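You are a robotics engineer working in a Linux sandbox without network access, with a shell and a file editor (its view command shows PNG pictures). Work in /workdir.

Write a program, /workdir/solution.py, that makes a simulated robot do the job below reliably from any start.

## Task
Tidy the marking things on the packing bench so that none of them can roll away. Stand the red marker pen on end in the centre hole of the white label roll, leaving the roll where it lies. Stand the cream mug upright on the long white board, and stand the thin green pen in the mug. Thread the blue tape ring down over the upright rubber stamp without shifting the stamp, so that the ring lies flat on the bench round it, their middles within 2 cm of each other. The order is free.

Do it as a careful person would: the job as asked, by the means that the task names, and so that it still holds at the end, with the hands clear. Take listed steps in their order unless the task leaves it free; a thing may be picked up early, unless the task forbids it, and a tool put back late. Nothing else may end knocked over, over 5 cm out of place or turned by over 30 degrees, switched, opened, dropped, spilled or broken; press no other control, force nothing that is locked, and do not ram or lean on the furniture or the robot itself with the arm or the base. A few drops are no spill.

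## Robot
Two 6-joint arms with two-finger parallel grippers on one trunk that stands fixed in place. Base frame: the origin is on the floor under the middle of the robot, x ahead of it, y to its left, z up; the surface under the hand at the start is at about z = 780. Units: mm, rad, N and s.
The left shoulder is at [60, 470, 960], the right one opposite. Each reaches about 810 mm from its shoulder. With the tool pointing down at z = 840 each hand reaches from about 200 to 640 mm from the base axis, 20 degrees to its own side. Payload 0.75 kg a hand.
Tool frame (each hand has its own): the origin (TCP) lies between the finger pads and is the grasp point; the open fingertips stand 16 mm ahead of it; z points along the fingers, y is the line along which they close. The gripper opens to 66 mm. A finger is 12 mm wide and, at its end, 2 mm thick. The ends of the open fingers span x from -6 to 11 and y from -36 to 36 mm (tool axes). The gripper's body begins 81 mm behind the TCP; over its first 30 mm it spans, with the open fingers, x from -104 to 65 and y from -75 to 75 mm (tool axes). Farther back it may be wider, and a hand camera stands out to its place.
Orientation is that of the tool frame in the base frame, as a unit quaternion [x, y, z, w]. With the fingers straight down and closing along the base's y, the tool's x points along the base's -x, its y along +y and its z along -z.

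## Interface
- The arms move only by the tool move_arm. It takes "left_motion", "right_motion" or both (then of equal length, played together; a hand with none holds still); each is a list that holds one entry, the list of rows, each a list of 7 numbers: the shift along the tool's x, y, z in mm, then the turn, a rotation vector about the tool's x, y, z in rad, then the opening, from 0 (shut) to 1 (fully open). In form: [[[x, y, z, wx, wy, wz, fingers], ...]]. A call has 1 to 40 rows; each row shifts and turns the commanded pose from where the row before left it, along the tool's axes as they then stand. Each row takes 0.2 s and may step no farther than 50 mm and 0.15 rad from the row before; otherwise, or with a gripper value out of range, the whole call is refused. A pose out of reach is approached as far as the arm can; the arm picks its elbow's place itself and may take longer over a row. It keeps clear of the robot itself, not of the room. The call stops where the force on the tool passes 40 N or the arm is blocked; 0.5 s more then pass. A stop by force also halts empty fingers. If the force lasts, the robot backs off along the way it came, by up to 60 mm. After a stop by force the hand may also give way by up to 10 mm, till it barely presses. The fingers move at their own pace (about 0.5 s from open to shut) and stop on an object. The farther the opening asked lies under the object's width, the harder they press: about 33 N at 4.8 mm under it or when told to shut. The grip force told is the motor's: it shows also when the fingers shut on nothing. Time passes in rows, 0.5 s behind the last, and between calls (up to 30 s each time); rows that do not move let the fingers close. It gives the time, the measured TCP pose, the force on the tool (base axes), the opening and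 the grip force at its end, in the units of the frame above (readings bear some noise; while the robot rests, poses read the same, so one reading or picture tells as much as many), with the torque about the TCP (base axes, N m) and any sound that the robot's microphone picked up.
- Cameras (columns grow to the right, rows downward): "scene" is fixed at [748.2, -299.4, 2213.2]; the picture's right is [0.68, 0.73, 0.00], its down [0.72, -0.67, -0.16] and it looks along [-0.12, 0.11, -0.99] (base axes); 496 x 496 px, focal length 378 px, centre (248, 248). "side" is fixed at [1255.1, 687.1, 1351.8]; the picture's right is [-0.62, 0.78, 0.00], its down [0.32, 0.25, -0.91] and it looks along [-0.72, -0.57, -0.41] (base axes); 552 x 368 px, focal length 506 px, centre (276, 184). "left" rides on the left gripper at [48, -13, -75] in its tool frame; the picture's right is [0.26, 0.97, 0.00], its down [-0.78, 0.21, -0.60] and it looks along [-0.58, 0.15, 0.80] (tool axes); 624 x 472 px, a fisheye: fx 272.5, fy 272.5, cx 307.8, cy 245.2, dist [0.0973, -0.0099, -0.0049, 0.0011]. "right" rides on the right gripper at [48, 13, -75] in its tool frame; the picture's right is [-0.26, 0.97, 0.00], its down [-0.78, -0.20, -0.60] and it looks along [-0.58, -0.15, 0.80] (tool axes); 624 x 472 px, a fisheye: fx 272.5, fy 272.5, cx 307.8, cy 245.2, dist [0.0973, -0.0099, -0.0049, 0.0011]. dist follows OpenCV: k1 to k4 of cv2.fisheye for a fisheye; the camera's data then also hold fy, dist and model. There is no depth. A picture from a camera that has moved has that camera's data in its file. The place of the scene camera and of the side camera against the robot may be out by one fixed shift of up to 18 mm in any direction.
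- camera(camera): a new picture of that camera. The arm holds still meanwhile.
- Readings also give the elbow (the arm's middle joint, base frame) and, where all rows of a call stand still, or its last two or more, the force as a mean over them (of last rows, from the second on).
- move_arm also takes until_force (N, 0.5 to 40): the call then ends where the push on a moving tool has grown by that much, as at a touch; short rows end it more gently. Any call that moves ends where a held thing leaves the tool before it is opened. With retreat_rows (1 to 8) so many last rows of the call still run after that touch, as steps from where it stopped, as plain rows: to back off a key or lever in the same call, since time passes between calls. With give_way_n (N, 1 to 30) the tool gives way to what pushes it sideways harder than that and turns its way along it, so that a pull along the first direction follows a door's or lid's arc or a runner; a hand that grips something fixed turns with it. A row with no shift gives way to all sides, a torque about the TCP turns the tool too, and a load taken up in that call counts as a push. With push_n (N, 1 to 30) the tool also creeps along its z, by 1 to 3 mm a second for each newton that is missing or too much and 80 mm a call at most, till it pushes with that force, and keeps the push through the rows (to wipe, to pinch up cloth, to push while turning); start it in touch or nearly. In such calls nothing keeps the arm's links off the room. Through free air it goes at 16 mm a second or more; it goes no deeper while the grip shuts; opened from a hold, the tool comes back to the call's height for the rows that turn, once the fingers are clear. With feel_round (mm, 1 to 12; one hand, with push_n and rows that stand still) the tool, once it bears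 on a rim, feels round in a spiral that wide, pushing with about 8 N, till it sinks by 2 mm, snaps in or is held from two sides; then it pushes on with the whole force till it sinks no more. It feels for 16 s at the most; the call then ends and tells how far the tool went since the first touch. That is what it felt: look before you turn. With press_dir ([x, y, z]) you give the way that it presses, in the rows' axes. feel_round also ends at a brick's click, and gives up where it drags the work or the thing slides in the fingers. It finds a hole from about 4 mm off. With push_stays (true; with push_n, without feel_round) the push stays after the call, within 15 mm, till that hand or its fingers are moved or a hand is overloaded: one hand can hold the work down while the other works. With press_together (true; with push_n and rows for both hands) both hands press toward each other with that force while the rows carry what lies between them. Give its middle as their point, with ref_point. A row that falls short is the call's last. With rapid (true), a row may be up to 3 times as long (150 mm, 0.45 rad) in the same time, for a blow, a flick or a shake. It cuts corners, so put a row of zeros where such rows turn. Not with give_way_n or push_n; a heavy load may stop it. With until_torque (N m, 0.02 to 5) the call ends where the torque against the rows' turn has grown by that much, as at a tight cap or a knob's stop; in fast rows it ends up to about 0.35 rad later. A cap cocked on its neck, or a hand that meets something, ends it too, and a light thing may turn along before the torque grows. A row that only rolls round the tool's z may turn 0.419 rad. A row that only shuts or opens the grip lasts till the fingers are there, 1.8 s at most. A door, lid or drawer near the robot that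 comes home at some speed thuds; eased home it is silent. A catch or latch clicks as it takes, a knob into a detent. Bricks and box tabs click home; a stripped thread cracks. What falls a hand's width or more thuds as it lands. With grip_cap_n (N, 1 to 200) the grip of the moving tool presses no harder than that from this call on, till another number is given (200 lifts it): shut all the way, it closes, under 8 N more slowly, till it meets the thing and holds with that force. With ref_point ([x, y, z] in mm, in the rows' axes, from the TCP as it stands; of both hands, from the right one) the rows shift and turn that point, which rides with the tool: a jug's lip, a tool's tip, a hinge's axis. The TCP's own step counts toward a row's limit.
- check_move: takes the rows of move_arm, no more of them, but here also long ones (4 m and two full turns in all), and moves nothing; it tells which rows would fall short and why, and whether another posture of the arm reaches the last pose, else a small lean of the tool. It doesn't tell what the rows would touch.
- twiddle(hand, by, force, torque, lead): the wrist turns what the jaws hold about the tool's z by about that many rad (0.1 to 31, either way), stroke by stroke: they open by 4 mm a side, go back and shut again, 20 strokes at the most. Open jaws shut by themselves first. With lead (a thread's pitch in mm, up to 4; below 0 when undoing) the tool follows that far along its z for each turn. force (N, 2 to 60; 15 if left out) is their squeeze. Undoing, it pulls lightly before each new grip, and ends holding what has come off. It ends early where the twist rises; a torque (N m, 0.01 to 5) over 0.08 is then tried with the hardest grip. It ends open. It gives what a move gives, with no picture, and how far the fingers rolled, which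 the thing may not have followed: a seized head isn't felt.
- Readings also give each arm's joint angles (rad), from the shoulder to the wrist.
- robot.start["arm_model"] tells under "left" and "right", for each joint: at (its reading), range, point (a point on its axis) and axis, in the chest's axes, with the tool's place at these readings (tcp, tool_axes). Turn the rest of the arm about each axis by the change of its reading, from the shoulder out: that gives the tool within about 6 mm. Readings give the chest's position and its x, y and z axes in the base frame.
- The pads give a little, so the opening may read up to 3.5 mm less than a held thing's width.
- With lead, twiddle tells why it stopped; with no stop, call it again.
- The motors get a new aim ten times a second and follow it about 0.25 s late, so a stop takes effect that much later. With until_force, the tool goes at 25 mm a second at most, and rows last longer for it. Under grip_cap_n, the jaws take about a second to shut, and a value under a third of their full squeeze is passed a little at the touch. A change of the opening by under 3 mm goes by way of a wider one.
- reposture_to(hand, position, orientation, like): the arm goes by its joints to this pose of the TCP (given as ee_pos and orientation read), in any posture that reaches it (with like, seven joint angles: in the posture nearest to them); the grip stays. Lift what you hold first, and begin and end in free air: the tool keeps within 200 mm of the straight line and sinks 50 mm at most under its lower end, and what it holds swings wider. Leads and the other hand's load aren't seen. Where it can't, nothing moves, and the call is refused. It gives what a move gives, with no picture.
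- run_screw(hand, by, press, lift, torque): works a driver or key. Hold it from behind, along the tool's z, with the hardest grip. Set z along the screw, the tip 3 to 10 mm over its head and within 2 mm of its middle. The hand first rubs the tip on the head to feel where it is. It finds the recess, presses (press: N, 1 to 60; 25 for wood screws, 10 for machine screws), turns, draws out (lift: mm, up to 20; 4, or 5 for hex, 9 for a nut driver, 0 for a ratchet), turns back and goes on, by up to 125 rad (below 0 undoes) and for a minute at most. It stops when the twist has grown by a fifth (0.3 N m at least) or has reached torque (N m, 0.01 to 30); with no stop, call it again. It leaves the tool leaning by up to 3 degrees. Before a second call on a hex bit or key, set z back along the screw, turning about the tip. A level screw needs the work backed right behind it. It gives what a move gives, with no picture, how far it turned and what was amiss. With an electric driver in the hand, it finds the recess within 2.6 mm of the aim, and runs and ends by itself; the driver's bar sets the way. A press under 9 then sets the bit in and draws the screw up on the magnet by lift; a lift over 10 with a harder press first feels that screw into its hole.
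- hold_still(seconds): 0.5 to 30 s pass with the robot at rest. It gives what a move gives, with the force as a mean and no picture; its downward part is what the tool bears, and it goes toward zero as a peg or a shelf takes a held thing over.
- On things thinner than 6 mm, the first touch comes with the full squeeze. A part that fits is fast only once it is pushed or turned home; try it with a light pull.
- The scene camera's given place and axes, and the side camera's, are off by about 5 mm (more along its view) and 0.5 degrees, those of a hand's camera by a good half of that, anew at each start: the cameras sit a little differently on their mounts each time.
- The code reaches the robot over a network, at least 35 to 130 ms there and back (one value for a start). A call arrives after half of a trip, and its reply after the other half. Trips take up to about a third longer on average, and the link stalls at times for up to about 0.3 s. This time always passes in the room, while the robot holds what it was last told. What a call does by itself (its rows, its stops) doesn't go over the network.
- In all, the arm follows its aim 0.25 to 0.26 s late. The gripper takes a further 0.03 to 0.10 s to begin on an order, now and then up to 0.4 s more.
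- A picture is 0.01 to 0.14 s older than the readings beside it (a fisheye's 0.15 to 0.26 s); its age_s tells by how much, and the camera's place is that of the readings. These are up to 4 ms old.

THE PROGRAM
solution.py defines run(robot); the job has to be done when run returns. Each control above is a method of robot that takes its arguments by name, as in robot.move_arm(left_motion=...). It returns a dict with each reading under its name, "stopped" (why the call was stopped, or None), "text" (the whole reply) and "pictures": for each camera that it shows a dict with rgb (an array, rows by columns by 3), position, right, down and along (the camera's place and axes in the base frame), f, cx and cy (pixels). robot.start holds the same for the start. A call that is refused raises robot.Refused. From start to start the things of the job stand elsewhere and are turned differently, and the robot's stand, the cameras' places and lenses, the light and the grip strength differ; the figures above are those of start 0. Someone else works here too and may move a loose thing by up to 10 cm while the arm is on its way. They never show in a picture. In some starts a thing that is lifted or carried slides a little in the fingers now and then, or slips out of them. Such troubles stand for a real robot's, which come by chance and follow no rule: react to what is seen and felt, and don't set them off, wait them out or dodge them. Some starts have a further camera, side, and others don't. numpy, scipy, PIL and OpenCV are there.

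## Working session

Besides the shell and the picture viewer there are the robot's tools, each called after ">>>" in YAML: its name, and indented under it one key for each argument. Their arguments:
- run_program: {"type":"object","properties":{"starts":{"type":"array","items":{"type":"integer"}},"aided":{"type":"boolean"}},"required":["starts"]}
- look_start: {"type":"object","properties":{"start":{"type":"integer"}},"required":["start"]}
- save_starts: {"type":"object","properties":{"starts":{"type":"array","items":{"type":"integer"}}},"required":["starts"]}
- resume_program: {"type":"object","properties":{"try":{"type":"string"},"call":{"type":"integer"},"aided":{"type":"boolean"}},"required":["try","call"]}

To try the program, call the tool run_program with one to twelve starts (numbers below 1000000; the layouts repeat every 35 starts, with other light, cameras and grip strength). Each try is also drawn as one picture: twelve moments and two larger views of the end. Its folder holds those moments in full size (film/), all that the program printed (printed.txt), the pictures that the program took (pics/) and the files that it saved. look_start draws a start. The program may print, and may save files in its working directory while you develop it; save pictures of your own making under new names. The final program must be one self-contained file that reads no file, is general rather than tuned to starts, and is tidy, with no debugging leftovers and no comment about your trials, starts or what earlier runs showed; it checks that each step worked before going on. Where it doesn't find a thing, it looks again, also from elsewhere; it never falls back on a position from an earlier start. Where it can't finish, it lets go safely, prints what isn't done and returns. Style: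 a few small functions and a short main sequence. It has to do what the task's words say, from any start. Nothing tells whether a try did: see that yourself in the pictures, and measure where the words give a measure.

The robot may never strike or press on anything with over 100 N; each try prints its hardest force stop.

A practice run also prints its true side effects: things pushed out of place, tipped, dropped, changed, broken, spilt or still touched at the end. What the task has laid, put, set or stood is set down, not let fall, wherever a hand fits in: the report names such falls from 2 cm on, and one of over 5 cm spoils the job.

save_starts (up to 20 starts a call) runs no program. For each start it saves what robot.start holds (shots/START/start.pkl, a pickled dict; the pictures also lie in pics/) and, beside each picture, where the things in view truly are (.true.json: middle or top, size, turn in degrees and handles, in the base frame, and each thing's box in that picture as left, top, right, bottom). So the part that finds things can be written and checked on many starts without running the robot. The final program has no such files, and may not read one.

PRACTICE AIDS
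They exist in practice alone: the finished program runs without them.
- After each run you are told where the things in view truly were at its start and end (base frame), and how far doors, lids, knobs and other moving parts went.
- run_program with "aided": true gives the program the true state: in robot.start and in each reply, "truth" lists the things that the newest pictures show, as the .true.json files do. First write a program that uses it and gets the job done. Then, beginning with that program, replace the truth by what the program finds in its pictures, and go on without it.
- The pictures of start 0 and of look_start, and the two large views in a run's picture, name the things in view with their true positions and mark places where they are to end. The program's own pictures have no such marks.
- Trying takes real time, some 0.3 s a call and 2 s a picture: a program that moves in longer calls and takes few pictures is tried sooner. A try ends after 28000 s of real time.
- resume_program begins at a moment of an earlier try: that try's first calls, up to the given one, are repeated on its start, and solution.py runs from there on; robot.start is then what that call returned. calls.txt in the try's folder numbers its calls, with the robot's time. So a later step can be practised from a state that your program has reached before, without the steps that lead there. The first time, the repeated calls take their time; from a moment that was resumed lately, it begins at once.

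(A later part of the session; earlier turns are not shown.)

```bash
cd /workdir && cat src/c_view.py src/d_map.py
```

```text
# ---------------------------------------------------------------- seeing

Fit = namedtuple("Fit", "pose information pull quality good surprise")
SCATTER = np.random.default_rng(0).normal(0, 1.4, (2500, 6))


def sample(image, pixels):
    """The image's values at pixel positions in an array of any shape; zero outside the image."""
    flat = pixels.reshape(-1, 2).astype(np.float32)
    rows = np.resize(flat, (len(flat) // 1024 + 1, 1024, 2))
    values = cv2.remap(image, rows, None, cv2.INTER_LINEAR).reshape((-1,) + image.shape[2:])
    return values[:len(flat)].reshape(pixels.shape[:-1] + image.shape[2:])


def camera_pose(picture):
    axes = np.transpose([picture["right"], picture["down"], picture["along"]])
    return frame(picture["position"], Rotation.from_matrix(axes).as_matrix())


def colour_maps(rgb):
    """How well each pixel fits each colour, judged against the green of the bench around it."""
    r, g, b = np.moveaxis(cv2.GaussianBlur(rgb, (0, 0), 0.5), 2, 0)
    top = np.maximum.reduce([r, g, b]) + 20
    teal = ((g + b) / 2 - r) / top
    green = ((teal > 0.15) & (b < g + 5) & (b > 0.55 * g)).astype(np.float32) + 1e-4
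    usual_teal, usual_g, usual_b = (cv2.blur(v * green, (41, 41)) / cv2.blur(green, (41, 41)) for v in (teal, g, b))
    light = np.average(g, weights=green)
    blue, red = ramp((b - g) / top, 0.06, 0.18), ramp((r - g) / top, 0.25, 0.4)
    bench = ramp(teal / np.maximum(usual_teal, 0.15), 0.4, 0.75) * (1 - blue)
    warm = ramp((r - g) / top, 0.05, 0.11) * ramp((r - b) / top, 0.18, 0.28)
    plain = (1 - bench) * (1 - blue) * (1 - red)
    dull = ramp(teal / np.maximum(usual_teal, 0.15), 0.85, 0.55) * ramp(b / (usual_b + 1), 1.2, 0.95) * (1 - warm)
    maps = dict(bench=bench, thing=plain, blue=blue, red=red, wood=warm * (1 - red),
                pale=plain * (1 - warm) * ramp(r / light, 0.65, 0.9), cream=plain * ramp(r / light, 0.5, 0.8),
                shade=(1 - bench) * ramp(b / light, 0.9, 0.65), olive=dull * ramp((g - r) / top, 0.03, 0.15),
                black=dull * ramp(g / (usual_g + 1), 0.9, 0.55))
    return {name: value.astype(np.float32) for name, value in maps.items()}


class View:
    """One picture, with the camera's pose as it was read and the part that the fingers leave free."""

    def __init__(self, camera, picture):
        self.camera, self.picture = camera, picture
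        self.rgb = picture["rgb"].astype(np.float32)
        self.colours = colour_maps(self.rgb)
        self.read_pose = camera_pose(picture)
        self.free = np.ones(self.rgb.shape[:2], np.float32)

    def project(self, points):
        """The pixels of points given in the camera's frame."""
        picture, radius = self.picture, np.hypot(points[..., 0], points[..., 1]) + 1e-9
        angle = np.minimum(np.arctan2(radius, points[..., 2]), 1.5)
        if picture.get("model") == "fisheye":
            spread = angle * np.polyval([*picture["dist"][::-1], 1], angle ** 2)
        else:
            spread = np.tan(angle)
        focal = [picture["f"], picture.get("fy", picture["f"])]
        return points[..., :2] * (spread / radius)[..., None] * focal + [picture["cx"] - 0.5, picture["cy"] - 0.5]

    def hide_fingers(self, tool, width):
        """Mask the fingers, given the tool's pose in the camera's frame, and the fisheye's dark corners."""
        rows, columns = np.indices(self.free.shape)
        lens_edge = self.project(np.array([np.tan(1.08), 0, 1]))[0] - self.picture["cx"]
        self.free[np.hypot(columns - self.picture["cx"], rows - self.picture["cy"]) > lens_edge] = 0
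        sections = np.vstack([np.linspace(a, b, 5) for a, b in zip(FINGER, FINGER[1:])])
        for side in (1, -1):
            pixels = self.project(apply(tool, finger_corners(sections, width, side))).astype(np.int32)
            for pair in zip(pixels, pixels[1:]):
                cv2.fillConvexPoly(self.free, cv2.convexHull(np.vstack(pair)), 0)
        self.free = cv2.erode(self.free, np.ones((9, 9)))

    def agreement(self, colour, points, hidden=0.6):
        pixels = self.project(points)
        free = sample(self.free, pixels)
        return np.mean(free * sample(self.colours[colour], pixels) + (1 - free) * hidden, axis=-1)

    def likeness(self, name, poses):
        """How well the colours fit the thing at each of these poses in the camera's frame, from 0 to 1."""
        shape, eyes = SHAPES[name], inv(poses)[..., :3, 3]
        facing = poses if name == "board" else poses @ turn(Z, np.arctan2(eyes[..., 1], eyes[..., 0]))
        inside = [self.agreement(colour, apply(poses, points)) for colour, points in shape.colours]
        border = self.agreement("bench", apply(facing, shape.border))
        return np.prod(0.1 + 0.9 * np.array(inside), axis=0) * border ** (4 if name == "pen" else 1.5)

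    def merit(self, name, fit):
        return fit.quality * self.likeness(name, fit.pose)

    def search(self, name, camera):
        """The few poses on the bench at which the colours fit the thing best."""
        shape, to_camera = SHAPES[name], inv(camera)
        colour, points = shape.colours[0]
        key, pitch = apply(shape.rest, points)[0], 3 + shape.berth ** 2 / 2000
        spots = grid(np.arange(170, 1000, pitch), np.arange(-700, 750, pitch), [BENCH_Z + key[2]])
        spots = spots[(unit(camera[:3, 3] - spots)[:, 2] > 0.3) & (norm(spots[:, :2], axis=1) < 1000)]
        spots = spots[self.agreement(colour, apply(to_camera, spots)[:, None], hidden=0) > 0.5]
        spots = spots[self.agreement("bench", apply(to_camera, spots[:, None] + circle(shape.berth, -key[2] / 2, 12))) > 0.35]
        if not len(spots):
            return []
        poses = np.array([frame(spots) @ heading @ frame(-key) for heading in turn(Z, around(shape.turns))])
        poses = np.vstack([row[self.agreement(colour, apply(to_camera @ row @ shape.rest, points)) > 0.55] for row in poses])
        scores = np.r_[self.likeness(name, to_camera @ poses @ shape.rest)] if len(poses) else np.zeros(1)
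        found = []
        while len(found) < 12 and scores.max() > 0.02:
            best = poses[scores.argmax()]
            scores[norm(poses[..., :3, 3] - best[:3, 3], axis=-1) < 15 + shape.berth / 4] = 0
            nearby = np.vstack(frame(grid(*2 * [pitch * np.arange(-2, 3) / 2], [0]))[:, None] @ best @ turn(Z, around(72)) @ shape.rest)
            rows = np.vstack(shape.outline((inv(best @ shape.rest) @ camera)[:3, 3]))
            fits = self.likeness(name, to_camera @ nearby) * (0.1 + self.clarity(to_camera @ nearby, rows)) ** 2
            found.append((fits.max(), nearby[fits.argmax()]))
        return [pose for score, pose in sorted(found, key=lambda entry: -entry[0])[:3] if score > 0.02]

    def contrast(self, inner, outer, rows, on_bench):
        """The strength of the rows' edges between pairs of pixels; against other grounds than the bench any change counts."""
        change = sample(self.rgb, inner) - sample(self.rgb, outer)
        strength = np.where(on_bench | (rows[..., 12] == 0), dot(change, rows[..., 9:12]), 0.7 * norm(change, axis=-1))
        return strength * (sample(self.free, inner) * sample(self.free, outer) > 0.99)

    def clarity(self, poses, rows):
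        """How much of an outline shows roughly at each of these poses."""
        margin = rows[:, 6:9] * (2 + 0.003 * norm(poses[0, :3, 3]))
        inner, outer = (self.project(apply(poses, rows[:, :3] + side * margin)) for side in (-1, 1))
        return ramp(self.contrast(inner, outer, rows, sample(self.colours["bench"], outer) > 0.5), 5, 40).mean(axis=1)

    def match(self, pose, rows, reach):
        """Seek each edge point along its normal.

        Gives the offsets in pixels, their slopes by a twist and by the bloom of bright things into dark ones,
        which points were found, and which should have been.
        """
        points = rows[:, :3]
        pixels = self.project(apply(pose, points))
        slopes = np.stack([self.project(apply(pose, points + 0.01 * axis)) - pixels for axis in (X, Y, Z)], -1) * 100
        normals = unit(dot(slopes, rows[:, None, 3:6]))[:, ::-1] * [1, -1]
        normals *= np.sign(dot(normals, dot(slopes, rows[:, None, 6:9])))[:, None]
        steps = np.arange(-reach - 1.5, reach + 1.6, 0.5)
        line = pixels[:, None] + normals[:, None] * steps[:, None]
        on_bench = sample(self.colours["bench"], line[:, -1]) > 0.5
        drops = self.contrast(line[:, :-4], line[:, 4:], rows[:, None], on_bench[:, None])
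        before, here, after = drops[:, :-2], drops[:, 1:-1], drops[:, 2:]
        peaks = np.where((here >= before) & (here > after), here, 0)
        best = np.arange(len(rows)), np.argmax(peaks * np.exp(-0.5 * (steps[3:-3] / reach) ** 2), axis=1)
        fine = (after - before)[best] / (2 * np.abs(2 * here - before - after)[best] + 1e-6)
        pull, plain = np.einsum("ij,ijk->ik", normals, slopes), on_bench | (rows[:, 12] == 0)
        glare = np.clip((sample(self.rgb, line[:, 0]) - sample(self.rgb, line[:, -1])).mean(axis=1) / 70, -3, 3)
        bloom = np.where(plain, np.round(rows[:, 9:12].sum(axis=1)), glare)
        return (steps[3:-3][best[1]] + 0.5 * np.clip(fine, -1, 1), np.c_[pull, np.cross(points, pull), bloom],
                peaks[best] > 12, plain)

    def fit(self, outline, expected, covariance, start):
        """Fit an outline to the picture's edges, drawn towards the expected pose by its covariance."""
        pose, prior, bloom = start, inv(covariance), 0.0
        scale = self.picture["f"] / norm(pose[:3, 3])
        for reach in np.maximum(min(9 * scale, 16) * np.array([1, 1, 0.7, 0.45, 0.3, 0, 0]), 2.5):
            rows, share = outline(pose)
            if share < 0.2:
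                return Fit(pose, None, None, 0.0, False, np.inf)
            offsets, slopes, found, plain = self.match(pose, rows, reach)
            misses = offsets - bloom * slopes[:, 6]
            weights = found * min(scale, 1) * (5 / reach) ** 2 / (1 + (3 * misses / reach) ** 2) ** 2
            information = slopes.T @ (weights[:, None] * slopes) + np.diag([0] * 6 + [8.0])
            pull = slopes.T @ (weights * offsets) + np.r_[prior @ step_between(pose, expected), 0]
            step = np.linalg.solve(information + np.pad(prior, (0, 1)), pull)
            pose, bloom = pose @ twist(step), step[6]
        information = information[:6, :6] - np.outer(information[6, :6], information[6, :6]) / information[6, 6]
        hits = found & (np.abs(offsets - slopes @ step) < 0.9 + 0.25 * norm(slopes[:, :3], axis=1))
        change = step_between(expected, pose)
        quality = np.average(hits, weights=1.0 + (hits | plain))
        return Fit(pose, information, prior @ change, quality, quality > 0.72 - 0.15 * share, np.sqrt(change @ prior @ change))

    def best_fit(self, outline, expected, covariance):
        """Fit from the expected pose and, unless that is convincing, from the most promising poses round it."""
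        fits = [self.fit(outline, expected, covariance, expected)]
        if fits[0].information is not None and fits[0].quality < 0.92:
            starts = expected @ twist(SCATTER @ np.linalg.cholesky(covariance).T)
            promise = self.clarity(starts, outline(expected)[0])
            fits += [self.fit(outline, expected, covariance, start) for start in starts[np.argsort(-promise)[:3]]]
        return max(fits, key=lambda fit: fit.quality - 0.015 * fit.surprise)


# ---------------------------------------------------------------- knowing where everything is

# Expected errors of an arm: camera mount, joint zeros, sag, joint play, shoulder place, and a rest that drifts as it moves.
MOUNT, ZEROS, SAG, PLAY, STAND, DRIFT = (slice(*span) for span in ((0, 6), (6, 12), (12, 18), (18, 24), (24, 27), (27, 33)))
ARM_ERRORS = np.r_[[2.5] * 3, [0.005] * 3, 0.02, 0.015, 0.02, 0.05, 0.04, 0.04, [3e-5] * 6,
                   0.003, 0.001, 0.002, 0.006, 0.003, 0.006, [1.5] * 3, [0.9] * 3, [0.005] * 3]
SCENE_ERRORS = np.r_[12, 12, 15, [0.01] * 3]
ANYWHERE = (30, 30, 0.3, 0.003, 0.003, 0.15)
LET_GO = (2, 2, 2, 0.04, 0.04, 0.04)
AT_GOAL = (7, 7, 2, 0.05, 0.05, 0.15)
NEAR_GOAL = (7, 7, 7, 0.15, 0.15, 0.15)
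# How far a thing in the fingers may shift, tilt, slide and swing.
GRIPPED, FIRM, SLID, SWUNG = (1.5, 0.04, 2, 0.03), (0.3, 0.015, 1, 0.02), (1.5, 0.05, 13, 0.05), (1, 0.06, 2, 0.25)
SURPRISE = 5.5


class Map:
    """A Kalman filter over the things' poses and the errors of the arms and the cameras."""

    def __init__(self, arms):
        errors = {"scene": SCENE_ERRORS, **{hand: ARM_ERRORS for hand in arms}, **{name: np.ones(6) for name in SHAPES}}
        ends = np.cumsum([len(block) for block in errors.values()])
        self.index = {name: np.arange(end - len(errors[name]), end) for name, end in zip(errors, ends)}
        self.state = np.zeros(ends[-1])
        self.covariance = np.diag(np.concatenate(list(errors.values())) ** 2)
        self.arms, self.anchors, self.holder, self.merits = arms, {}, {}, {}
        self.last_pose = {hand: arm.pose for hand, arm in arms.items()}

    def correction(self, hand, q, state=None):
        """The true tool pose in the frame of the tool as it is read at the joint angles q."""
        arm, errors = self.arms[hand], (self.state if state is None else state)[self.index[hand]]
        read, lifts = forward(arm.shoulder, q)
        true, _ = forward(arm.shoulder + errors[STAND], q + errors[ZEROS] + errors[SAG] * lifts + errors[PLAY] * arm.play)
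        return inv(read) @ true @ twist(errors[DRIFT])

    def tool(self, hand, state=None):
        return self.arms[hand].pose @ self.correction(hand, self.arms[hand].q, state)

    def camera(self, view, state=None):
        mount = twist((self.state if state is None else state)[self.index[view.camera][MOUNT]])
        if view.camera not in self.arms:
            return view.read_pose @ mount
        return self.tool(view.camera, state) @ self.arms[view.camera].mount @ mount

    def pose(self, name, state=None):
        pose = self.anchors[name] @ twist((self.state if state is None else state)[self.index[name]])
        return self.tool(self.holder[name], state) @ pose if name in self.holder else pose

    def resting(self, *but):
        """The poses of the known things that no hand holds."""
        return {name: self.pose(name) for name in self.anchors if name not in self.holder and name not in but}

    def loosen(self, index, keep, covariance):
        """Keep only a share of what is known of some states."""
        self.state[index] *= keep
        self.covariance[index] *= keep
        self.covariance[:, index] *= keep
        self.covariance[np.ix_(index, index)] += (1 - keep ** 2) * covariance

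    def drift(self, hand):
        """Forget the arm's unexplained errors by as much as it has moved since its last picture."""
        way = norm(step_between(self.last_pose[hand], self.arms[hand].pose) * [1, 1, 1, 200, 200, 200])
        self.loosen(self.index[hand][DRIFT], np.exp(-way / 400), np.diag(ARM_ERRORS[DRIFT] ** 2))
        self.last_pose[hand] = self.arms[hand].pose

    def assume(self, name, pose, errors):
        """Start afresh with a thing at rest at this pose, with errors along and about the base's axes."""
        self.holder.pop(name, None)
        self.anchors[name], axes = pose, np.kron(np.eye(2), pose[:3, :3])
        self.loosen(self.index[name], 0, axes.T @ np.diag(np.square(errors)) @ axes)

    def play(self, name, shift, tilt, slide, swing):
        """The covariance of a held thing that shifts and tilts, slides along its axis and swings between the fingertips."""
        tips = inv(self.pose(name)) @ self.tool(self.holder[name]) @ frame([3, 0, 10])
        axes = np.vstack([tilt * np.eye(3), swing * tips[:3, 1]])
        ways = np.vstack([np.diag([shift, shift, slide, 0, 0, 0]), np.c_[np.cross(tips[:3, 3], axes), axes]])
        return ways.T @ ways

    def hold(self, name, hand):
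        self.anchors[name], self.holder[name] = inv(self.tool(hand)) @ self.pose(name), hand
        self.state[self.index[name]] = 0
        self.loosen(self.index[name], 0, self.play(name, *GRIPPED))

    def drop(self, name):
        """Take a thing that has slipped out to lie somewhere on the bench below."""
        pose = self.pose(name) @ inv(SHAPES[name].rest)
        below = frame([*pose[:2, 3], BENCH_Z]) @ turn(Z, np.arctan2(pose[1, 0], pose[0, 0]))
        self.assume(name, below @ SHAPES[name].rest, ANYWHERE)

    def forget(self, name):
        self.anchors.pop(name, None)
        self.holder.pop(name, None)

    def expect(self, view, name, state):
        """A thing's pose in the camera's frame (with no name, the tool's), its slopes by the state, and its covariance."""
        def seen(state):
            return inv(self.camera(view, state)) @ (self.pose(name, state) if name else self.tool(view.camera, state))
        pose, slopes = seen(state), np.zeros((6, len(state)))
        for i in np.r_[self.index[view.camera], self.index.get(name, slice(0))]:
            slopes[:, i] = step_between(pose, seen(state + 1e-7 * (np.arange(len(state)) == i))) * 1e7
        model_error = np.r_[[0.2 + 0.0015 * norm(pose[:3, 3])] * 3, [0.008] * 3]
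        return pose, slopes, slopes @ self.covariance @ slopes.T + np.diag(model_error ** 2)

    def update(self, view, name, fit):
        state = self.state
        for _ in range(2):
            pose, slopes, covariance = self.expect(view, name, state)
            gain = self.covariance @ slopes.T @ inv(np.eye(6) + fit.information @ covariance)
            miss = step_between(fit.pose, pose) + slopes @ (self.state - state)
            state = self.state + gain @ (fit.pull - fit.information @ miss)
        self.covariance -= gain @ fit.information @ slopes @ self.covariance
        self.state, self.covariance = state, (self.covariance + self.covariance.T) / 2

    def outline(self, view, name):
        """A function that gives, for a pose, the thing's edge rows that nothing hides, and their share of all."""
        things = {other: inv(self.camera(view)) @ self.pose(other) for other in self.anchors if other != "board"}

        def visible_edges(pose):
            rows = np.vstack(SHAPES[name].outline(inv(pose)[:3, 3]))
            points = apply(pose, rows[:, :3])
            visible = sample(view.free, view.project(points)) > 0.99
            for other, place in {**things, name: pose}.items():
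                near = visible & (norm(np.cross(unit(points), place[:3, 3]), axis=1) < 120)
                depths = np.clip(norm(place[:3, 3]) + np.arange(-105, 80, 3), 0, norm(points[near], axis=1)[:, None] - 3)
                gaps = distance_to(other, place, unit(points[near])[:, None] * depths[..., None]).min(axis=1)
                visible[near] = gaps > (-1 if other == name else 1)
            return rows[visible], visible.mean()
        return visible_edges

    def fit(self, view, name, play=0):
        expected, _, covariance = self.expect(view, name, self.state)
        return view.best_fit(self.outline(view, name), expected, covariance + play)

    def track(self, view, name, rival=None):
        """Confirm a thing near where it is expected, unless a rival fit is clearly better, and learn from it."""
        fit = self.fit(view, name)
        beaten = rival and rival.quality > fit.quality and view.merit(name, rival) > 1.1 * view.merit(name, fit)
        confirmed = fit.good and fit.surprise < SURPRISE and not beaten
        if confirmed:
            self.update(view, name, fit)
        return confirmed

    def find(self, view, name):
        """Seek a thing anywhere on the bench; start afresh with it if it shows elsewhere about as clearly as before."""
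        finds = []
        for pose in view.search(name, self.camera(view)):
            trial = copy.copy(self)
            trial.state, trial.covariance, trial.anchors = self.state.copy(), self.covariance.copy(), dict(self.anchors)
            trial.assume(name, pose, ANYWHERE)
            fit = trial.fit(view, name)
            room = clearance(apply(self.camera(view) @ fit.pose, hull(name)), self.resting(name), FURNITURE[1:])
            if fit.good and view.merit(name, fit) > 0.18 and room > -3:
                finds.append((fit, trial))
        fit, trial = max(finds, key=lambda find: view.merit(name, find[0]), default=(None, None))
        if name in self.anchors and self.track(view, name, fit):
            return True
        if not fit or name in self.anchors and view.merit(name, fit) < 0.8 * self.merits[name]:
            return False
        self.state, self.covariance, self.anchors = trial.state, trial.covariance, trial.anchors
        self.merits[name] = view.merit(name, fit)
        self.update(view, name, fit)
        return True

    def observe(self, view, name, sought):
        """Whether a thing shows in the picture; a held one may have slid or swung since the last."""
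        if name not in self.holder:
            return self.find(view, name) if sought else name in self.anchors and self.track(view, name)
        if view.camera != self.holder[name]:
            return False
        plays = [self.play(name, *way) for way in (FIRM, SLID, SWUNG)]
        qualities = [self.fit(view, name, plays[0]).quality + 0.12]
        qualities += [self.fit(view, name, play).quality for play in plays[1:] if qualities[0] < 0.97]
        self.covariance[np.ix_(self.index[name], self.index[name])] += plays[np.argmax(qualities)]
        return self.track(view, name)

    def calibrate_mount(self, view, width):
        """Learn from the fingers' outline where the hand's camera really sits."""
        expected, _, covariance = self.expect(view, None, self.state)
        fit = view.fit(lambda pose: (finger_edges(width), 1.0), expected, covariance, expected)
        if fit.good:
            self.update(view, None, fit)
```

```bash
cd /workdir && cat src/e_arm.py src/f_plan.py src/g_cell.py
```

```text
# ---------------------------------------------------------------- moving an arm

# Friction keeps a joint this far behind its command, and farther by the second value per mm of its lever.
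FRICTION, LEVER_FRICTION = np.array([[1.5, 7.5, 3, 1, 1.5, 1], [0, 0.025, 0.012, 0, 0, 0]]) * 1e-3
ROW_SHIFT, ROW_TURN, MOST_ROWS = 45.0, 0.14, 40
# With the elbow bent less than this, friction alone can read as a force that stops a move.
STRETCHED = 1.0


def arched(shoulder, path):
    """The path of joint angles, raised so that a stretched arm draws in by first lifting, then lowering, shoulder and elbow.

    Their friction then cancels in the force reading; turning against each other, they would trip the force stop.
    """
    path, far = path.copy(), np.flatnonzero(maximum_filter1d(path[:, 2] < STRETCHED, 3))
    if len(far) > 2 and path[far[-1], 1] < path[far[0], 1] and path[far[-1], 2] > path[far[0], 2]:
        knots = far[0], (far[0] + far[-1]) // 2, far[-1]
        corners = np.transpose([path[far[0]], path[far].min(axis=0) - [0, 0.005, 0.015, 0, 0, 0], path[far[-1]]])
        for i in range(far[0] + 1, far[-1]):
            tool = forward(shoulder, path[i])[0]
            path[i, 1:3] = np.minimum(path[i], [np.interp(i, knots, joint) for joint in corners])[1:3]
            wrist = forward(shoulder, path[i])[0] @ frame(-WRIST_TO_TCP * Z)
            path[i] = inverse(shoulder, frame(wrist[:3, 3], tool[:3, :3]) @ frame(WRIST_TO_TCP * Z))
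    return np.unwrap(path, axis=0)


class Arm:
    """One arm: its readings, and moves along joint paths with the joints' friction made up for."""

    def __init__(self, robot, hand):
        model, chest = robot.start["arm_model"][hand], np.array(robot.start["chest position"])
        tool = frame(chest + model["tcp"], Rotation.from_matrix(np.transpose(model["tool_axes"])).as_matrix())
        self.robot, self.hand, self.shoulder = robot, hand, chest + model["point"][1]
        self.mount = inv(tool) @ camera_pose(robot.start["pictures"][hand])
        self.pose, self.width, self.opening = tool, robot.start[hand + "_grip_width"], FULL_OPENING
        self.q = self.command = inverse(self.shoulder, tool)
        self.play, self.push, self.offset = np.zeros((3, 6))

    def note(self, pose):
        """Take in a new reading of the tool's pose."""
        q = inverse(self.shoulder, pose)
        self.pose, self.q, self.play = pose, q, np.clip(self.play + (q - self.q) / 0.01, -1, 1)

    def rows(self, commands):
        poses = [forward(self.shoulder, q)[0] for q in commands]
        return np.array([step_between(a, b) for a, b in zip(poses, poses[1:])])

    def send(self, rows):
        """Play rows of steps at the present opening; returns why they were stopped, if they were."""
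        rows = np.c_[rows, np.full(len(rows), self.opening / FULL_OPENING)].tolist()
        for first in range(0, len(rows), MOST_ROWS):
            reply = self.robot.move_arm(**{self.hand + "_motion": [rows[first:first + MOST_ROWS]]})
            self.note(frame(reply[self.hand + "_ee_pos"], Rotation.from_quat(reply[self.hand + "_orientation"]).as_matrix()))
            self.width = reply[self.hand + "_grip_width"]
            if reply["stopped"] or "out of reach" in reply["text"]:
                self.command, self.offset, self.push = self.q, np.zeros(6), np.zeros(6)
                return reply["stopped"] or "came to the end of its reach"
        return None

    def lead(self, q, change):
        """How far the command has to be ahead of joints that are changing in this way."""
        self.push = np.clip(self.push + change / 0.002, -1, 1)
        return self.push * (FRICTION + LEVER_FRICTION * np.abs(forward(self.shoulder, q)[1]))

    def drive(self, path, pace):
        """Pass through these joint angles, easing in and out; returns why the arm was stopped, if it was."""
        path = np.clip(arched(self.shoulder, np.vstack([self.q, path]))[1:], JOINT_LOW, JOINT_HIGH)
        commands = [self.command]
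        for before, q in zip([self.q, *path], path):
            lead = self.lead(q, q - before)
            commands += [before + lead + self.offset, q + lead + self.offset]
        sizes = norm(self.rows(commands).reshape(-1, 2, 3), axis=2) / [ROW_SHIFT, ROW_TURN]
        way = np.r_[0, np.cumsum(sizes.max(axis=1))] / pace
        count = int(way[-1]) + 3
        speeds = np.minimum(np.minimum(np.arange(count), np.arange(count)[::-1]) * 0.45 + 0.3, 1)
        marks = np.r_[0, np.cumsum(speeds) / speeds.sum(), 1] * way[-1]
        self.command = commands[-1]
        stopped = self.send(self.rows(np.transpose([np.interp(marks, way, joint) for joint in np.transpose(commands)])))
        if not stopped:
            self.offset = np.clip(self.command - lead - self.q, -0.06, 0.06)
        return stopped

    def follow(self, path, pace):
        """Drive along a path to its end, going on after stops that the stretched arm's friction explains."""
        for _ in range(6):
            stopped = self.drive(path, pace)
            if not stopped:
                return
            if "force" not in stopped or self.q[2] > STRETCHED:
                break
            path = path[norm(np.subtract(path, self.q), axis=1).argmin():]
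        raise Trouble(f"the {self.hand} arm {stopped}")

    def grip(self, opening):
        self.opening = opening
        if self.send(np.zeros((2, 6))):
            self.send(np.zeros((2, 6)))


# ---------------------------------------------------------------- choosing grips and ways

# tools: the tool's possible poses in the thing's frame. Then the openings to approach, to hold and to let go,
# and the least and the most width that is read while the thing is held.
# sway: the cost of rolling the forearm with it, which tilts it on the way.
Grips = namedtuple("Grips", "tools costs approach hold release widths sway", defaults=[0])
# poses: the thing's possible poses in the target's frame. stages: heights above them at which to look and correct.
# leeway: how nearly the place has to be met. narrow: whether the thing has to stay in sight on its way down.
# slack: the tilt from which the thing rights itself as it is let go.
# glide: how far it goes outwards for each mm down, which spares a stretched arm from drawing in under load.
Goal = namedtuple("Goal", "target poses costs stages leeway narrow slack glide", defaults=[False, 0, 0])
Plan = namedtuple("Plan", "cost hand grip spot")
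FURNITURE = [box((-300, -2000, 0), (2000, 2000, BENCH_Z)), box((-300, -600, 0), (178, 600, 833)),
             box((-300, -45, 0), (100, 45, 2000))]
BODY = np.r_[grid(np.linspace(-104, 65, 9), np.linspace(-75, 75, 7), [-81, -111]), grid([-45, 45], [-45, 45], [-160, -220])]
# The point in the tool's frame that its camera sees best.
SIGHT = np.array([6, 0, 192])
TIPS = np.radians([0, 5, 10, 15])


def finger_points(width):
    heights = np.arange(15, -81, -8)
    sections = np.transpose([np.interp(heights, FINGER[::-1, 0], column) for column in FINGER[::-1].T])
    corners = np.vstack([finger_corners(sections, width, side) for side in (1, -1)])
    return np.linspace(corners[:, :2], corners[:, 2:], 4).reshape(-1, 3)


def clearance(points, things, furniture=FURNITURE):
    """The least distance of each set of points from the things and the furniture."""
    gaps = [solid(points) for solid in furniture] + [distance_to(name, pose, points) for name, pose in things.items()]
    return np.min(gaps, axis=(0, -1))


def crowding(tools, width, things):
    """The cost of the hand's nearness to anything at these tool poses; the fingers may touch the bench."""
    fingers = clearance(apply(tools, finger_points(width)), things, FURNITURE[1:])
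    body = clearance(apply(tools, BODY), things)
    return 3 * ramp(fingers, 15, 0) ** 2 + 3 * ramp(body, 30, 0) ** 2 + np.where((fingers < 2) | (body < 6), np.inf, 0)


def strain(arm, tools, heights):
    """The cost of the joints' nearness to their limits at these tool poses and at some heights above them."""
    q = np.array([inverse(arm.shoulder, raised(tools, height)) for height in (0, *heights)])
    room = np.minimum(q - JOINT_LOW, JOINT_HIGH - q).min(axis=0) / [1, 0.25, 0.9, 1, 1, 1]
    unfit = (room.min(axis=-1) < 0.12) | (np.ptp(q, axis=0).max(axis=-1) > 1.2)
    return ramp(room, 0.7, 0) ** 2 @ [1, 1, 4, 1, 1, 1] + np.where(unfit, np.inf, 0)


def leaning(side, degrees):
    """Tool axes that close along y; with a positive lean the camera is on the upper side."""
    return turn(Z, side * np.pi) @ FINGERS_DOWN @ turn(Y, np.radians(degrees))


def rim_grips():
    """Grips on the mug's wall, away from its handle; leaning fingers hold the curved wall only by their very ends."""
    bearing, side, lean = grid(np.arange(60, 301, 20), [0, 1], np.arange(0, -61, -5)).T
    heights = np.interp(-lean, [0, 30, 60], [87, 89, 98])
    tools = turn(Z, np.radians(bearing - 90)) @ raised(frame(36 * Y), heights) @ leaning(side, lean)
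    costs = (lean / 45) ** 2 + 17 * ramp(-lean, 30, 60) ** 2 + ((bearing - 180) / 240) ** 2
    return Grips(tools, costs, 36, 0, 28, (2.5, 11), 2)


def inside_grips():
    """Grips that spread the fingers inside the tape ring."""
    heading, lean = grid(around(8), np.arange(-20, 21, 5)).T
    tools = turn(Z, heading) @ frame(25 * Z) @ leaning(0, lean) @ frame([-3, 0, 4])
    return Grips(tools, (lean / 15) ** 2, 30, FULL_OPENING, 46, (40, 63.5))


def rod_grips(radius, depth, spots):
    """Grips across a lying rod, with the fingertips this deep below its axis; each spot along it has its cost."""
    spot, side, lean = grid(list(spots), [0, 1], np.arange(-35, 36, 5)).T
    tips = frame(np.c_[spot, 0 * spot, 4.5 * np.abs(np.sin(np.radians(lean))) - depth])
    tools = turn(Y, -np.pi / 2) @ tips @ leaning(side, lean) @ frame([-3, 0, -15])
    costs = ((np.abs(lean) - 30) / 25) ** 2 + 0.5 * (lean < 0) + [spots[place] for place in spot]
    return Grips(tools, costs, 2 * radius + 24, 0, 2 * radius + 22, (2 * radius - 6, 2 * radius + 4))


def on_board():
    x, y, heading = grid([-30, -20, -10, 0, 10, 20, 30], np.linspace(-136, 136, 17), around(24)).T
    margin = np.minimum(71 - np.abs(x), 186 - np.abs(y))
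    poses = frame(np.c_[x, y, 0 * x + 16]) @ turn(Z, heading)
    return Goal("board", poses, 3 * ramp(margin, 75, 40) ** 3, (37,), leeway=8, slack=0.3, glide=0.6)


def in_mug():
    heading, slant, end = grid(around(36), np.radians(np.arange(-20, 21, 5)), [0, np.pi]).T
    poses = frame(50 * Z) @ turn(Z, heading) @ turn(Y, slant) @ frame(np.outer(71 - 43 / np.cos(slant), Z)) @ turn(Y, end)
    return Goal("mug", poses, (slant / 0.44) ** 2, (120, 105, 45), leeway=5, narrow=True)


def centred(target, height, stages):
    return Goal(target, frame(height * Z) @ turn(Z, around(72)), np.zeros(72), stages, leeway=1, narrow=True)


def on_bench(name, things):
    """Free places to lay a thing down, best where both arms reach."""
    x, y, heading = grid(np.arange(240, 441, 25), np.arange(-360, 361, 30), around(12)).T
    poses = frame(np.c_[x, y, 0 * x + BENCH_Z]) @ turn(Z, heading) @ SHAPES[name].rest
    room = clearance(apply(poses, hull(name)[::3]), things, FURNITURE[1:])
    costs = np.abs(y) / 50 + x / 200 + 3 * ramp(room, 50, 15) ** 2
    return Goal(None, poses[room > 15], costs[room > 15], (40 if name == "mug" else 120, 25), leeway=4)


def tipped(grip, angle):
    """The pose of a mug that is tipped on the edge of its base towards the hand, which then need not reach so far."""
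    away = unit(np.cross(grip[:3, 1], Z))
    return frame(-35 * away) @ turn(np.cross(away, Z), angle) @ frame(35 * away)


def choose(arm, pose, grips, goal, things):
    """The best pair of a grip on the thing at this pose and a spot for it; with no pose it is held already."""
    tools, costs, target = grips.tools, grips.costs, things.get(goal.target, frame())
    if pose is not None:
        costs = costs + strain(arm, pose @ tools, (50, 100))
        fit = np.isfinite(costs)
        tools, costs = tools[fit], costs[fit] + crowding(pose @ tools[fit], grips.approach, things)
    best = Plan(np.inf, arm.hand, None, None)
    options = [(cost + 12 * tip, grip, tip) for cost, grip in zip(costs, tools) for tip in TIPS[TIPS <= goal.slack]]
    for cost, grip, tip in sorted(options, key=lambda option: option[0]):
        if cost + goal.costs.min() >= best.cost:
            break
        places = target @ goal.poses @ (tipped(grip, tip) @ grip)
        ways = inverse(arm.shoulder, places) - (arm.q if pose is None else inverse(arm.shoulder, pose @ grip))
        totals = cost + goal.costs + 0.15 * norm(ways, axis=1) + grips.sway * ways[:, 3] ** 2
        open_spots = np.flatnonzero(totals < best.cost)
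        totals[open_spots] += strain(arm, places[open_spots], [goal.stages[0] - 15])
        for j in np.argsort(totals)[:80]:
            if totals[j] >= best.cost:
                break
            total = totals[j] + crowding(places[j], grips.release, things)
            if total < best.cost:
                best = Plan(total, arm.hand, grip, goal.poses[j] @ tipped(grip, tip))
    return best


def viewpoint(arm, point, best_lean, load, things):
    """The best tool pose from which the hand's camera sees a point, near the present posture, and its cost."""
    heading, lean = grid(around(24), np.arange(-60, 41, 10)).T
    tools = frame(point) @ turn(Z, heading) @ leaning(0, lean) @ frame(-SIGHT)
    costs = strain(arm, tools, ()) + 0.3 * norm(inverse(arm.shoulder, tools) - arm.q, axis=1)
    costs += 9 * ramp(clearance(apply(tools, load), things), 40, 10) + (0 if best_lean is None else ((lean - best_lean) / 25) ** 2)
    return costs.min(), tools[costs.argmin()]


# ---------------------------------------------------------------- the robot at its bench

PARKING = {"left": (270, 560, 1040), "right": (270, -560, 1040)}
LOOKOUTS = [(330, 0), (330, 230), (330, 460), (520, 350), (560, 120), (520, -150), (330, -230), (400, -450)]
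FROM_ABOVE, FROM_ASIDE = 10, -20


class Cell:
    """The robot, with what it knows of the bench. One arm works at a time, while the other is parked."""

    def __init__(self, robot):
        self.robot, self.arms = robot, {hand: Arm(robot, hand) for hand in PARKING}
        self.map, self.hand, self.view, self.gripped = Map(self.arms), "left", None, None
        for camera in ("scene", *self.arms):
            self.study(View(camera, robot.start["pictures"][camera]), SHAPES)

    @property
    def arm(self):
        return self.arms[self.hand]

    @property
    def tool(self):
        return self.map.tool(self.hand)

    def study(self, view, sought):
        """Learn from a picture, searching it for the sought things; returns the names of all that were seen."""
        self.view = view
        if view.camera in self.arms:
            arm = self.arms[view.camera]
            arm.note(view.read_pose @ inv(arm.mount))
            self.map.drift(view.camera)
            self.map.calibrate_mount(view, arm.width)
            view.hide_fingers(inv(self.map.camera(view)) @ self.map.tool(view.camera), arm.width)
        return {name for name in SHAPES if self.map.observe(view, name, name in sought)}

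    def look(self, *sought, camera=None):
        camera = camera or self.hand
        return self.study(View(camera, self.robot.camera(camera=camera)["pictures"][camera]), sought)

    def joints(self, tool):
        """The joint readings at which the tool truly has this pose."""
        q = inverse(self.arm.shoulder, tool)
        for _ in range(3):
            q = inverse(self.arm.shoulder, tool @ inv(self.map.correction(self.hand, q)))
        return q

    def in_hand(self, name, slack=0):
        """The held thing's pose in the tool's frame; a turn in the fingers by less than the slack is left out."""
        pose = inv(self.tool) @ self.map.pose(name)
        if slack and norm(step_between(self.gripped, pose)[3:]) < slack:
            pose[:3, :3] = self.gripped[:3, :3]
        return pose

    def load(self):
        """Points that span the hand and what it holds, in the tool's frame."""
        held = [apply(self.in_hand(name), hull(name)) for name in self.map.holder]
        return np.vstack([BODY[::2], finger_points(FULL_OPENING)[::5], *held])

    def move(self, tool, pace=0.5):
        """Move the tool in a straight line."""
        line = self.tool @ twist(np.outer(np.linspace(1 / 6, 1, 6), step_between(self.tool, tool)))
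        self.arm.follow([self.joints(pose) for pose in line], pace)

    def rise(self, height):
        """Move the tool straight up; from a touch it comes short at first."""
        goal = raised(self.tool, height)
        for _ in range(2):
            if goal[2, 3] - self.tool[2, 3] > 10:
                self.move(goal, 0.4)

    def settle(self, tool, within):
        """Correct the tool's place, in free air, until it is this near the pose."""
        for _ in range(3):
            if norm((self.tool - tool)[:3, 3] * [1, 1, 0.3]) > within or apart(self.tool, tool) > 4 * within:
                self.move(tool)

    def travel(self, tool):
        """Go to a pose by the joints, rising as far as the hand and its load need to clear what is on the way."""
        arm, heights = self.arm, np.arange(0, 160, 10)
        path = np.linspace(arm.q, self.joints(tool), 24)
        tools = np.array([forward(arm.shoulder, q)[0] @ self.map.correction(self.hand, q) for q in path])
        gaps = clearance(apply(raised(tools, heights[:, None]), self.load()), self.map.resting())
        lifts = np.max((gaps < np.clip(gaps[0, [0, -1]].min() - 3, 10, 25)) * (heights[:, None] + 10), axis=0)
        lifts = maximum_filter1d(np.minimum(np.maximum.accumulate(lifts), np.maximum.accumulate(lifts[::-1])[::-1]), 7)
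        lifts = uniform_filter1d(lifts.astype(float), 5)
        lifted = [inverse(arm.shoulder, raised(forward(arm.shoulder, q)[0], lift)) for q, lift in zip(path, lifts)]
        arm.follow(np.unwrap([*lifted[1:], path[-1]], axis=0), 0.7 if self.map.holder else 1.0)

    def park(self, hand):
        self.hand = hand
        if norm(self.arm.pose[:3, 3] - PARKING[hand]) > 60:
            self.travel(frame(PARKING[hand]) @ FINGERS_DOWN)

    def use(self, hand):
        self.park("left" if hand == "right" else "right")
        self.hand = hand

    def look_at(self, point, lean, *sought):
        """Look at a point from close by, with the hand that holds something or else with the one that does it best."""
        views = {hand: viewpoint(self.arms[hand], point, lean, self.load(), self.map.resting())
                 for hand in self.map.holder.values() or self.arms}
        hand = min(views, key=lambda hand: views[hand][0] + 1.5 * (hand != self.hand))
        if np.isinf(views[hand][0]):
            return self.look(*sought, camera="scene")
        self.use(hand)
        self.travel(views[hand][1])
        return self.look(*sought)

    def inspect(self, name, lean, *sought):
        points = apply(self.map.pose(name), hull(name))
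        return self.look_at(np.r_[self.map.pose(name)[:2, 3], points[:, 2].max() - 10], lean, *sought)

    def locate(self, name):
        """Make sure that a thing's place is known, looking from more and more places."""
        if name in self.map.anchors or name in self.look(name) | self.look(name, camera="scene"):
            return
        for x, y in LOOKOUTS:
            if name in self.look_at((x, y, BENCH_Z + 90), 0, name) | self.look(name, camera="scene"):
                return
        raise Trouble(f"the {name} is nowhere to be seen")
```

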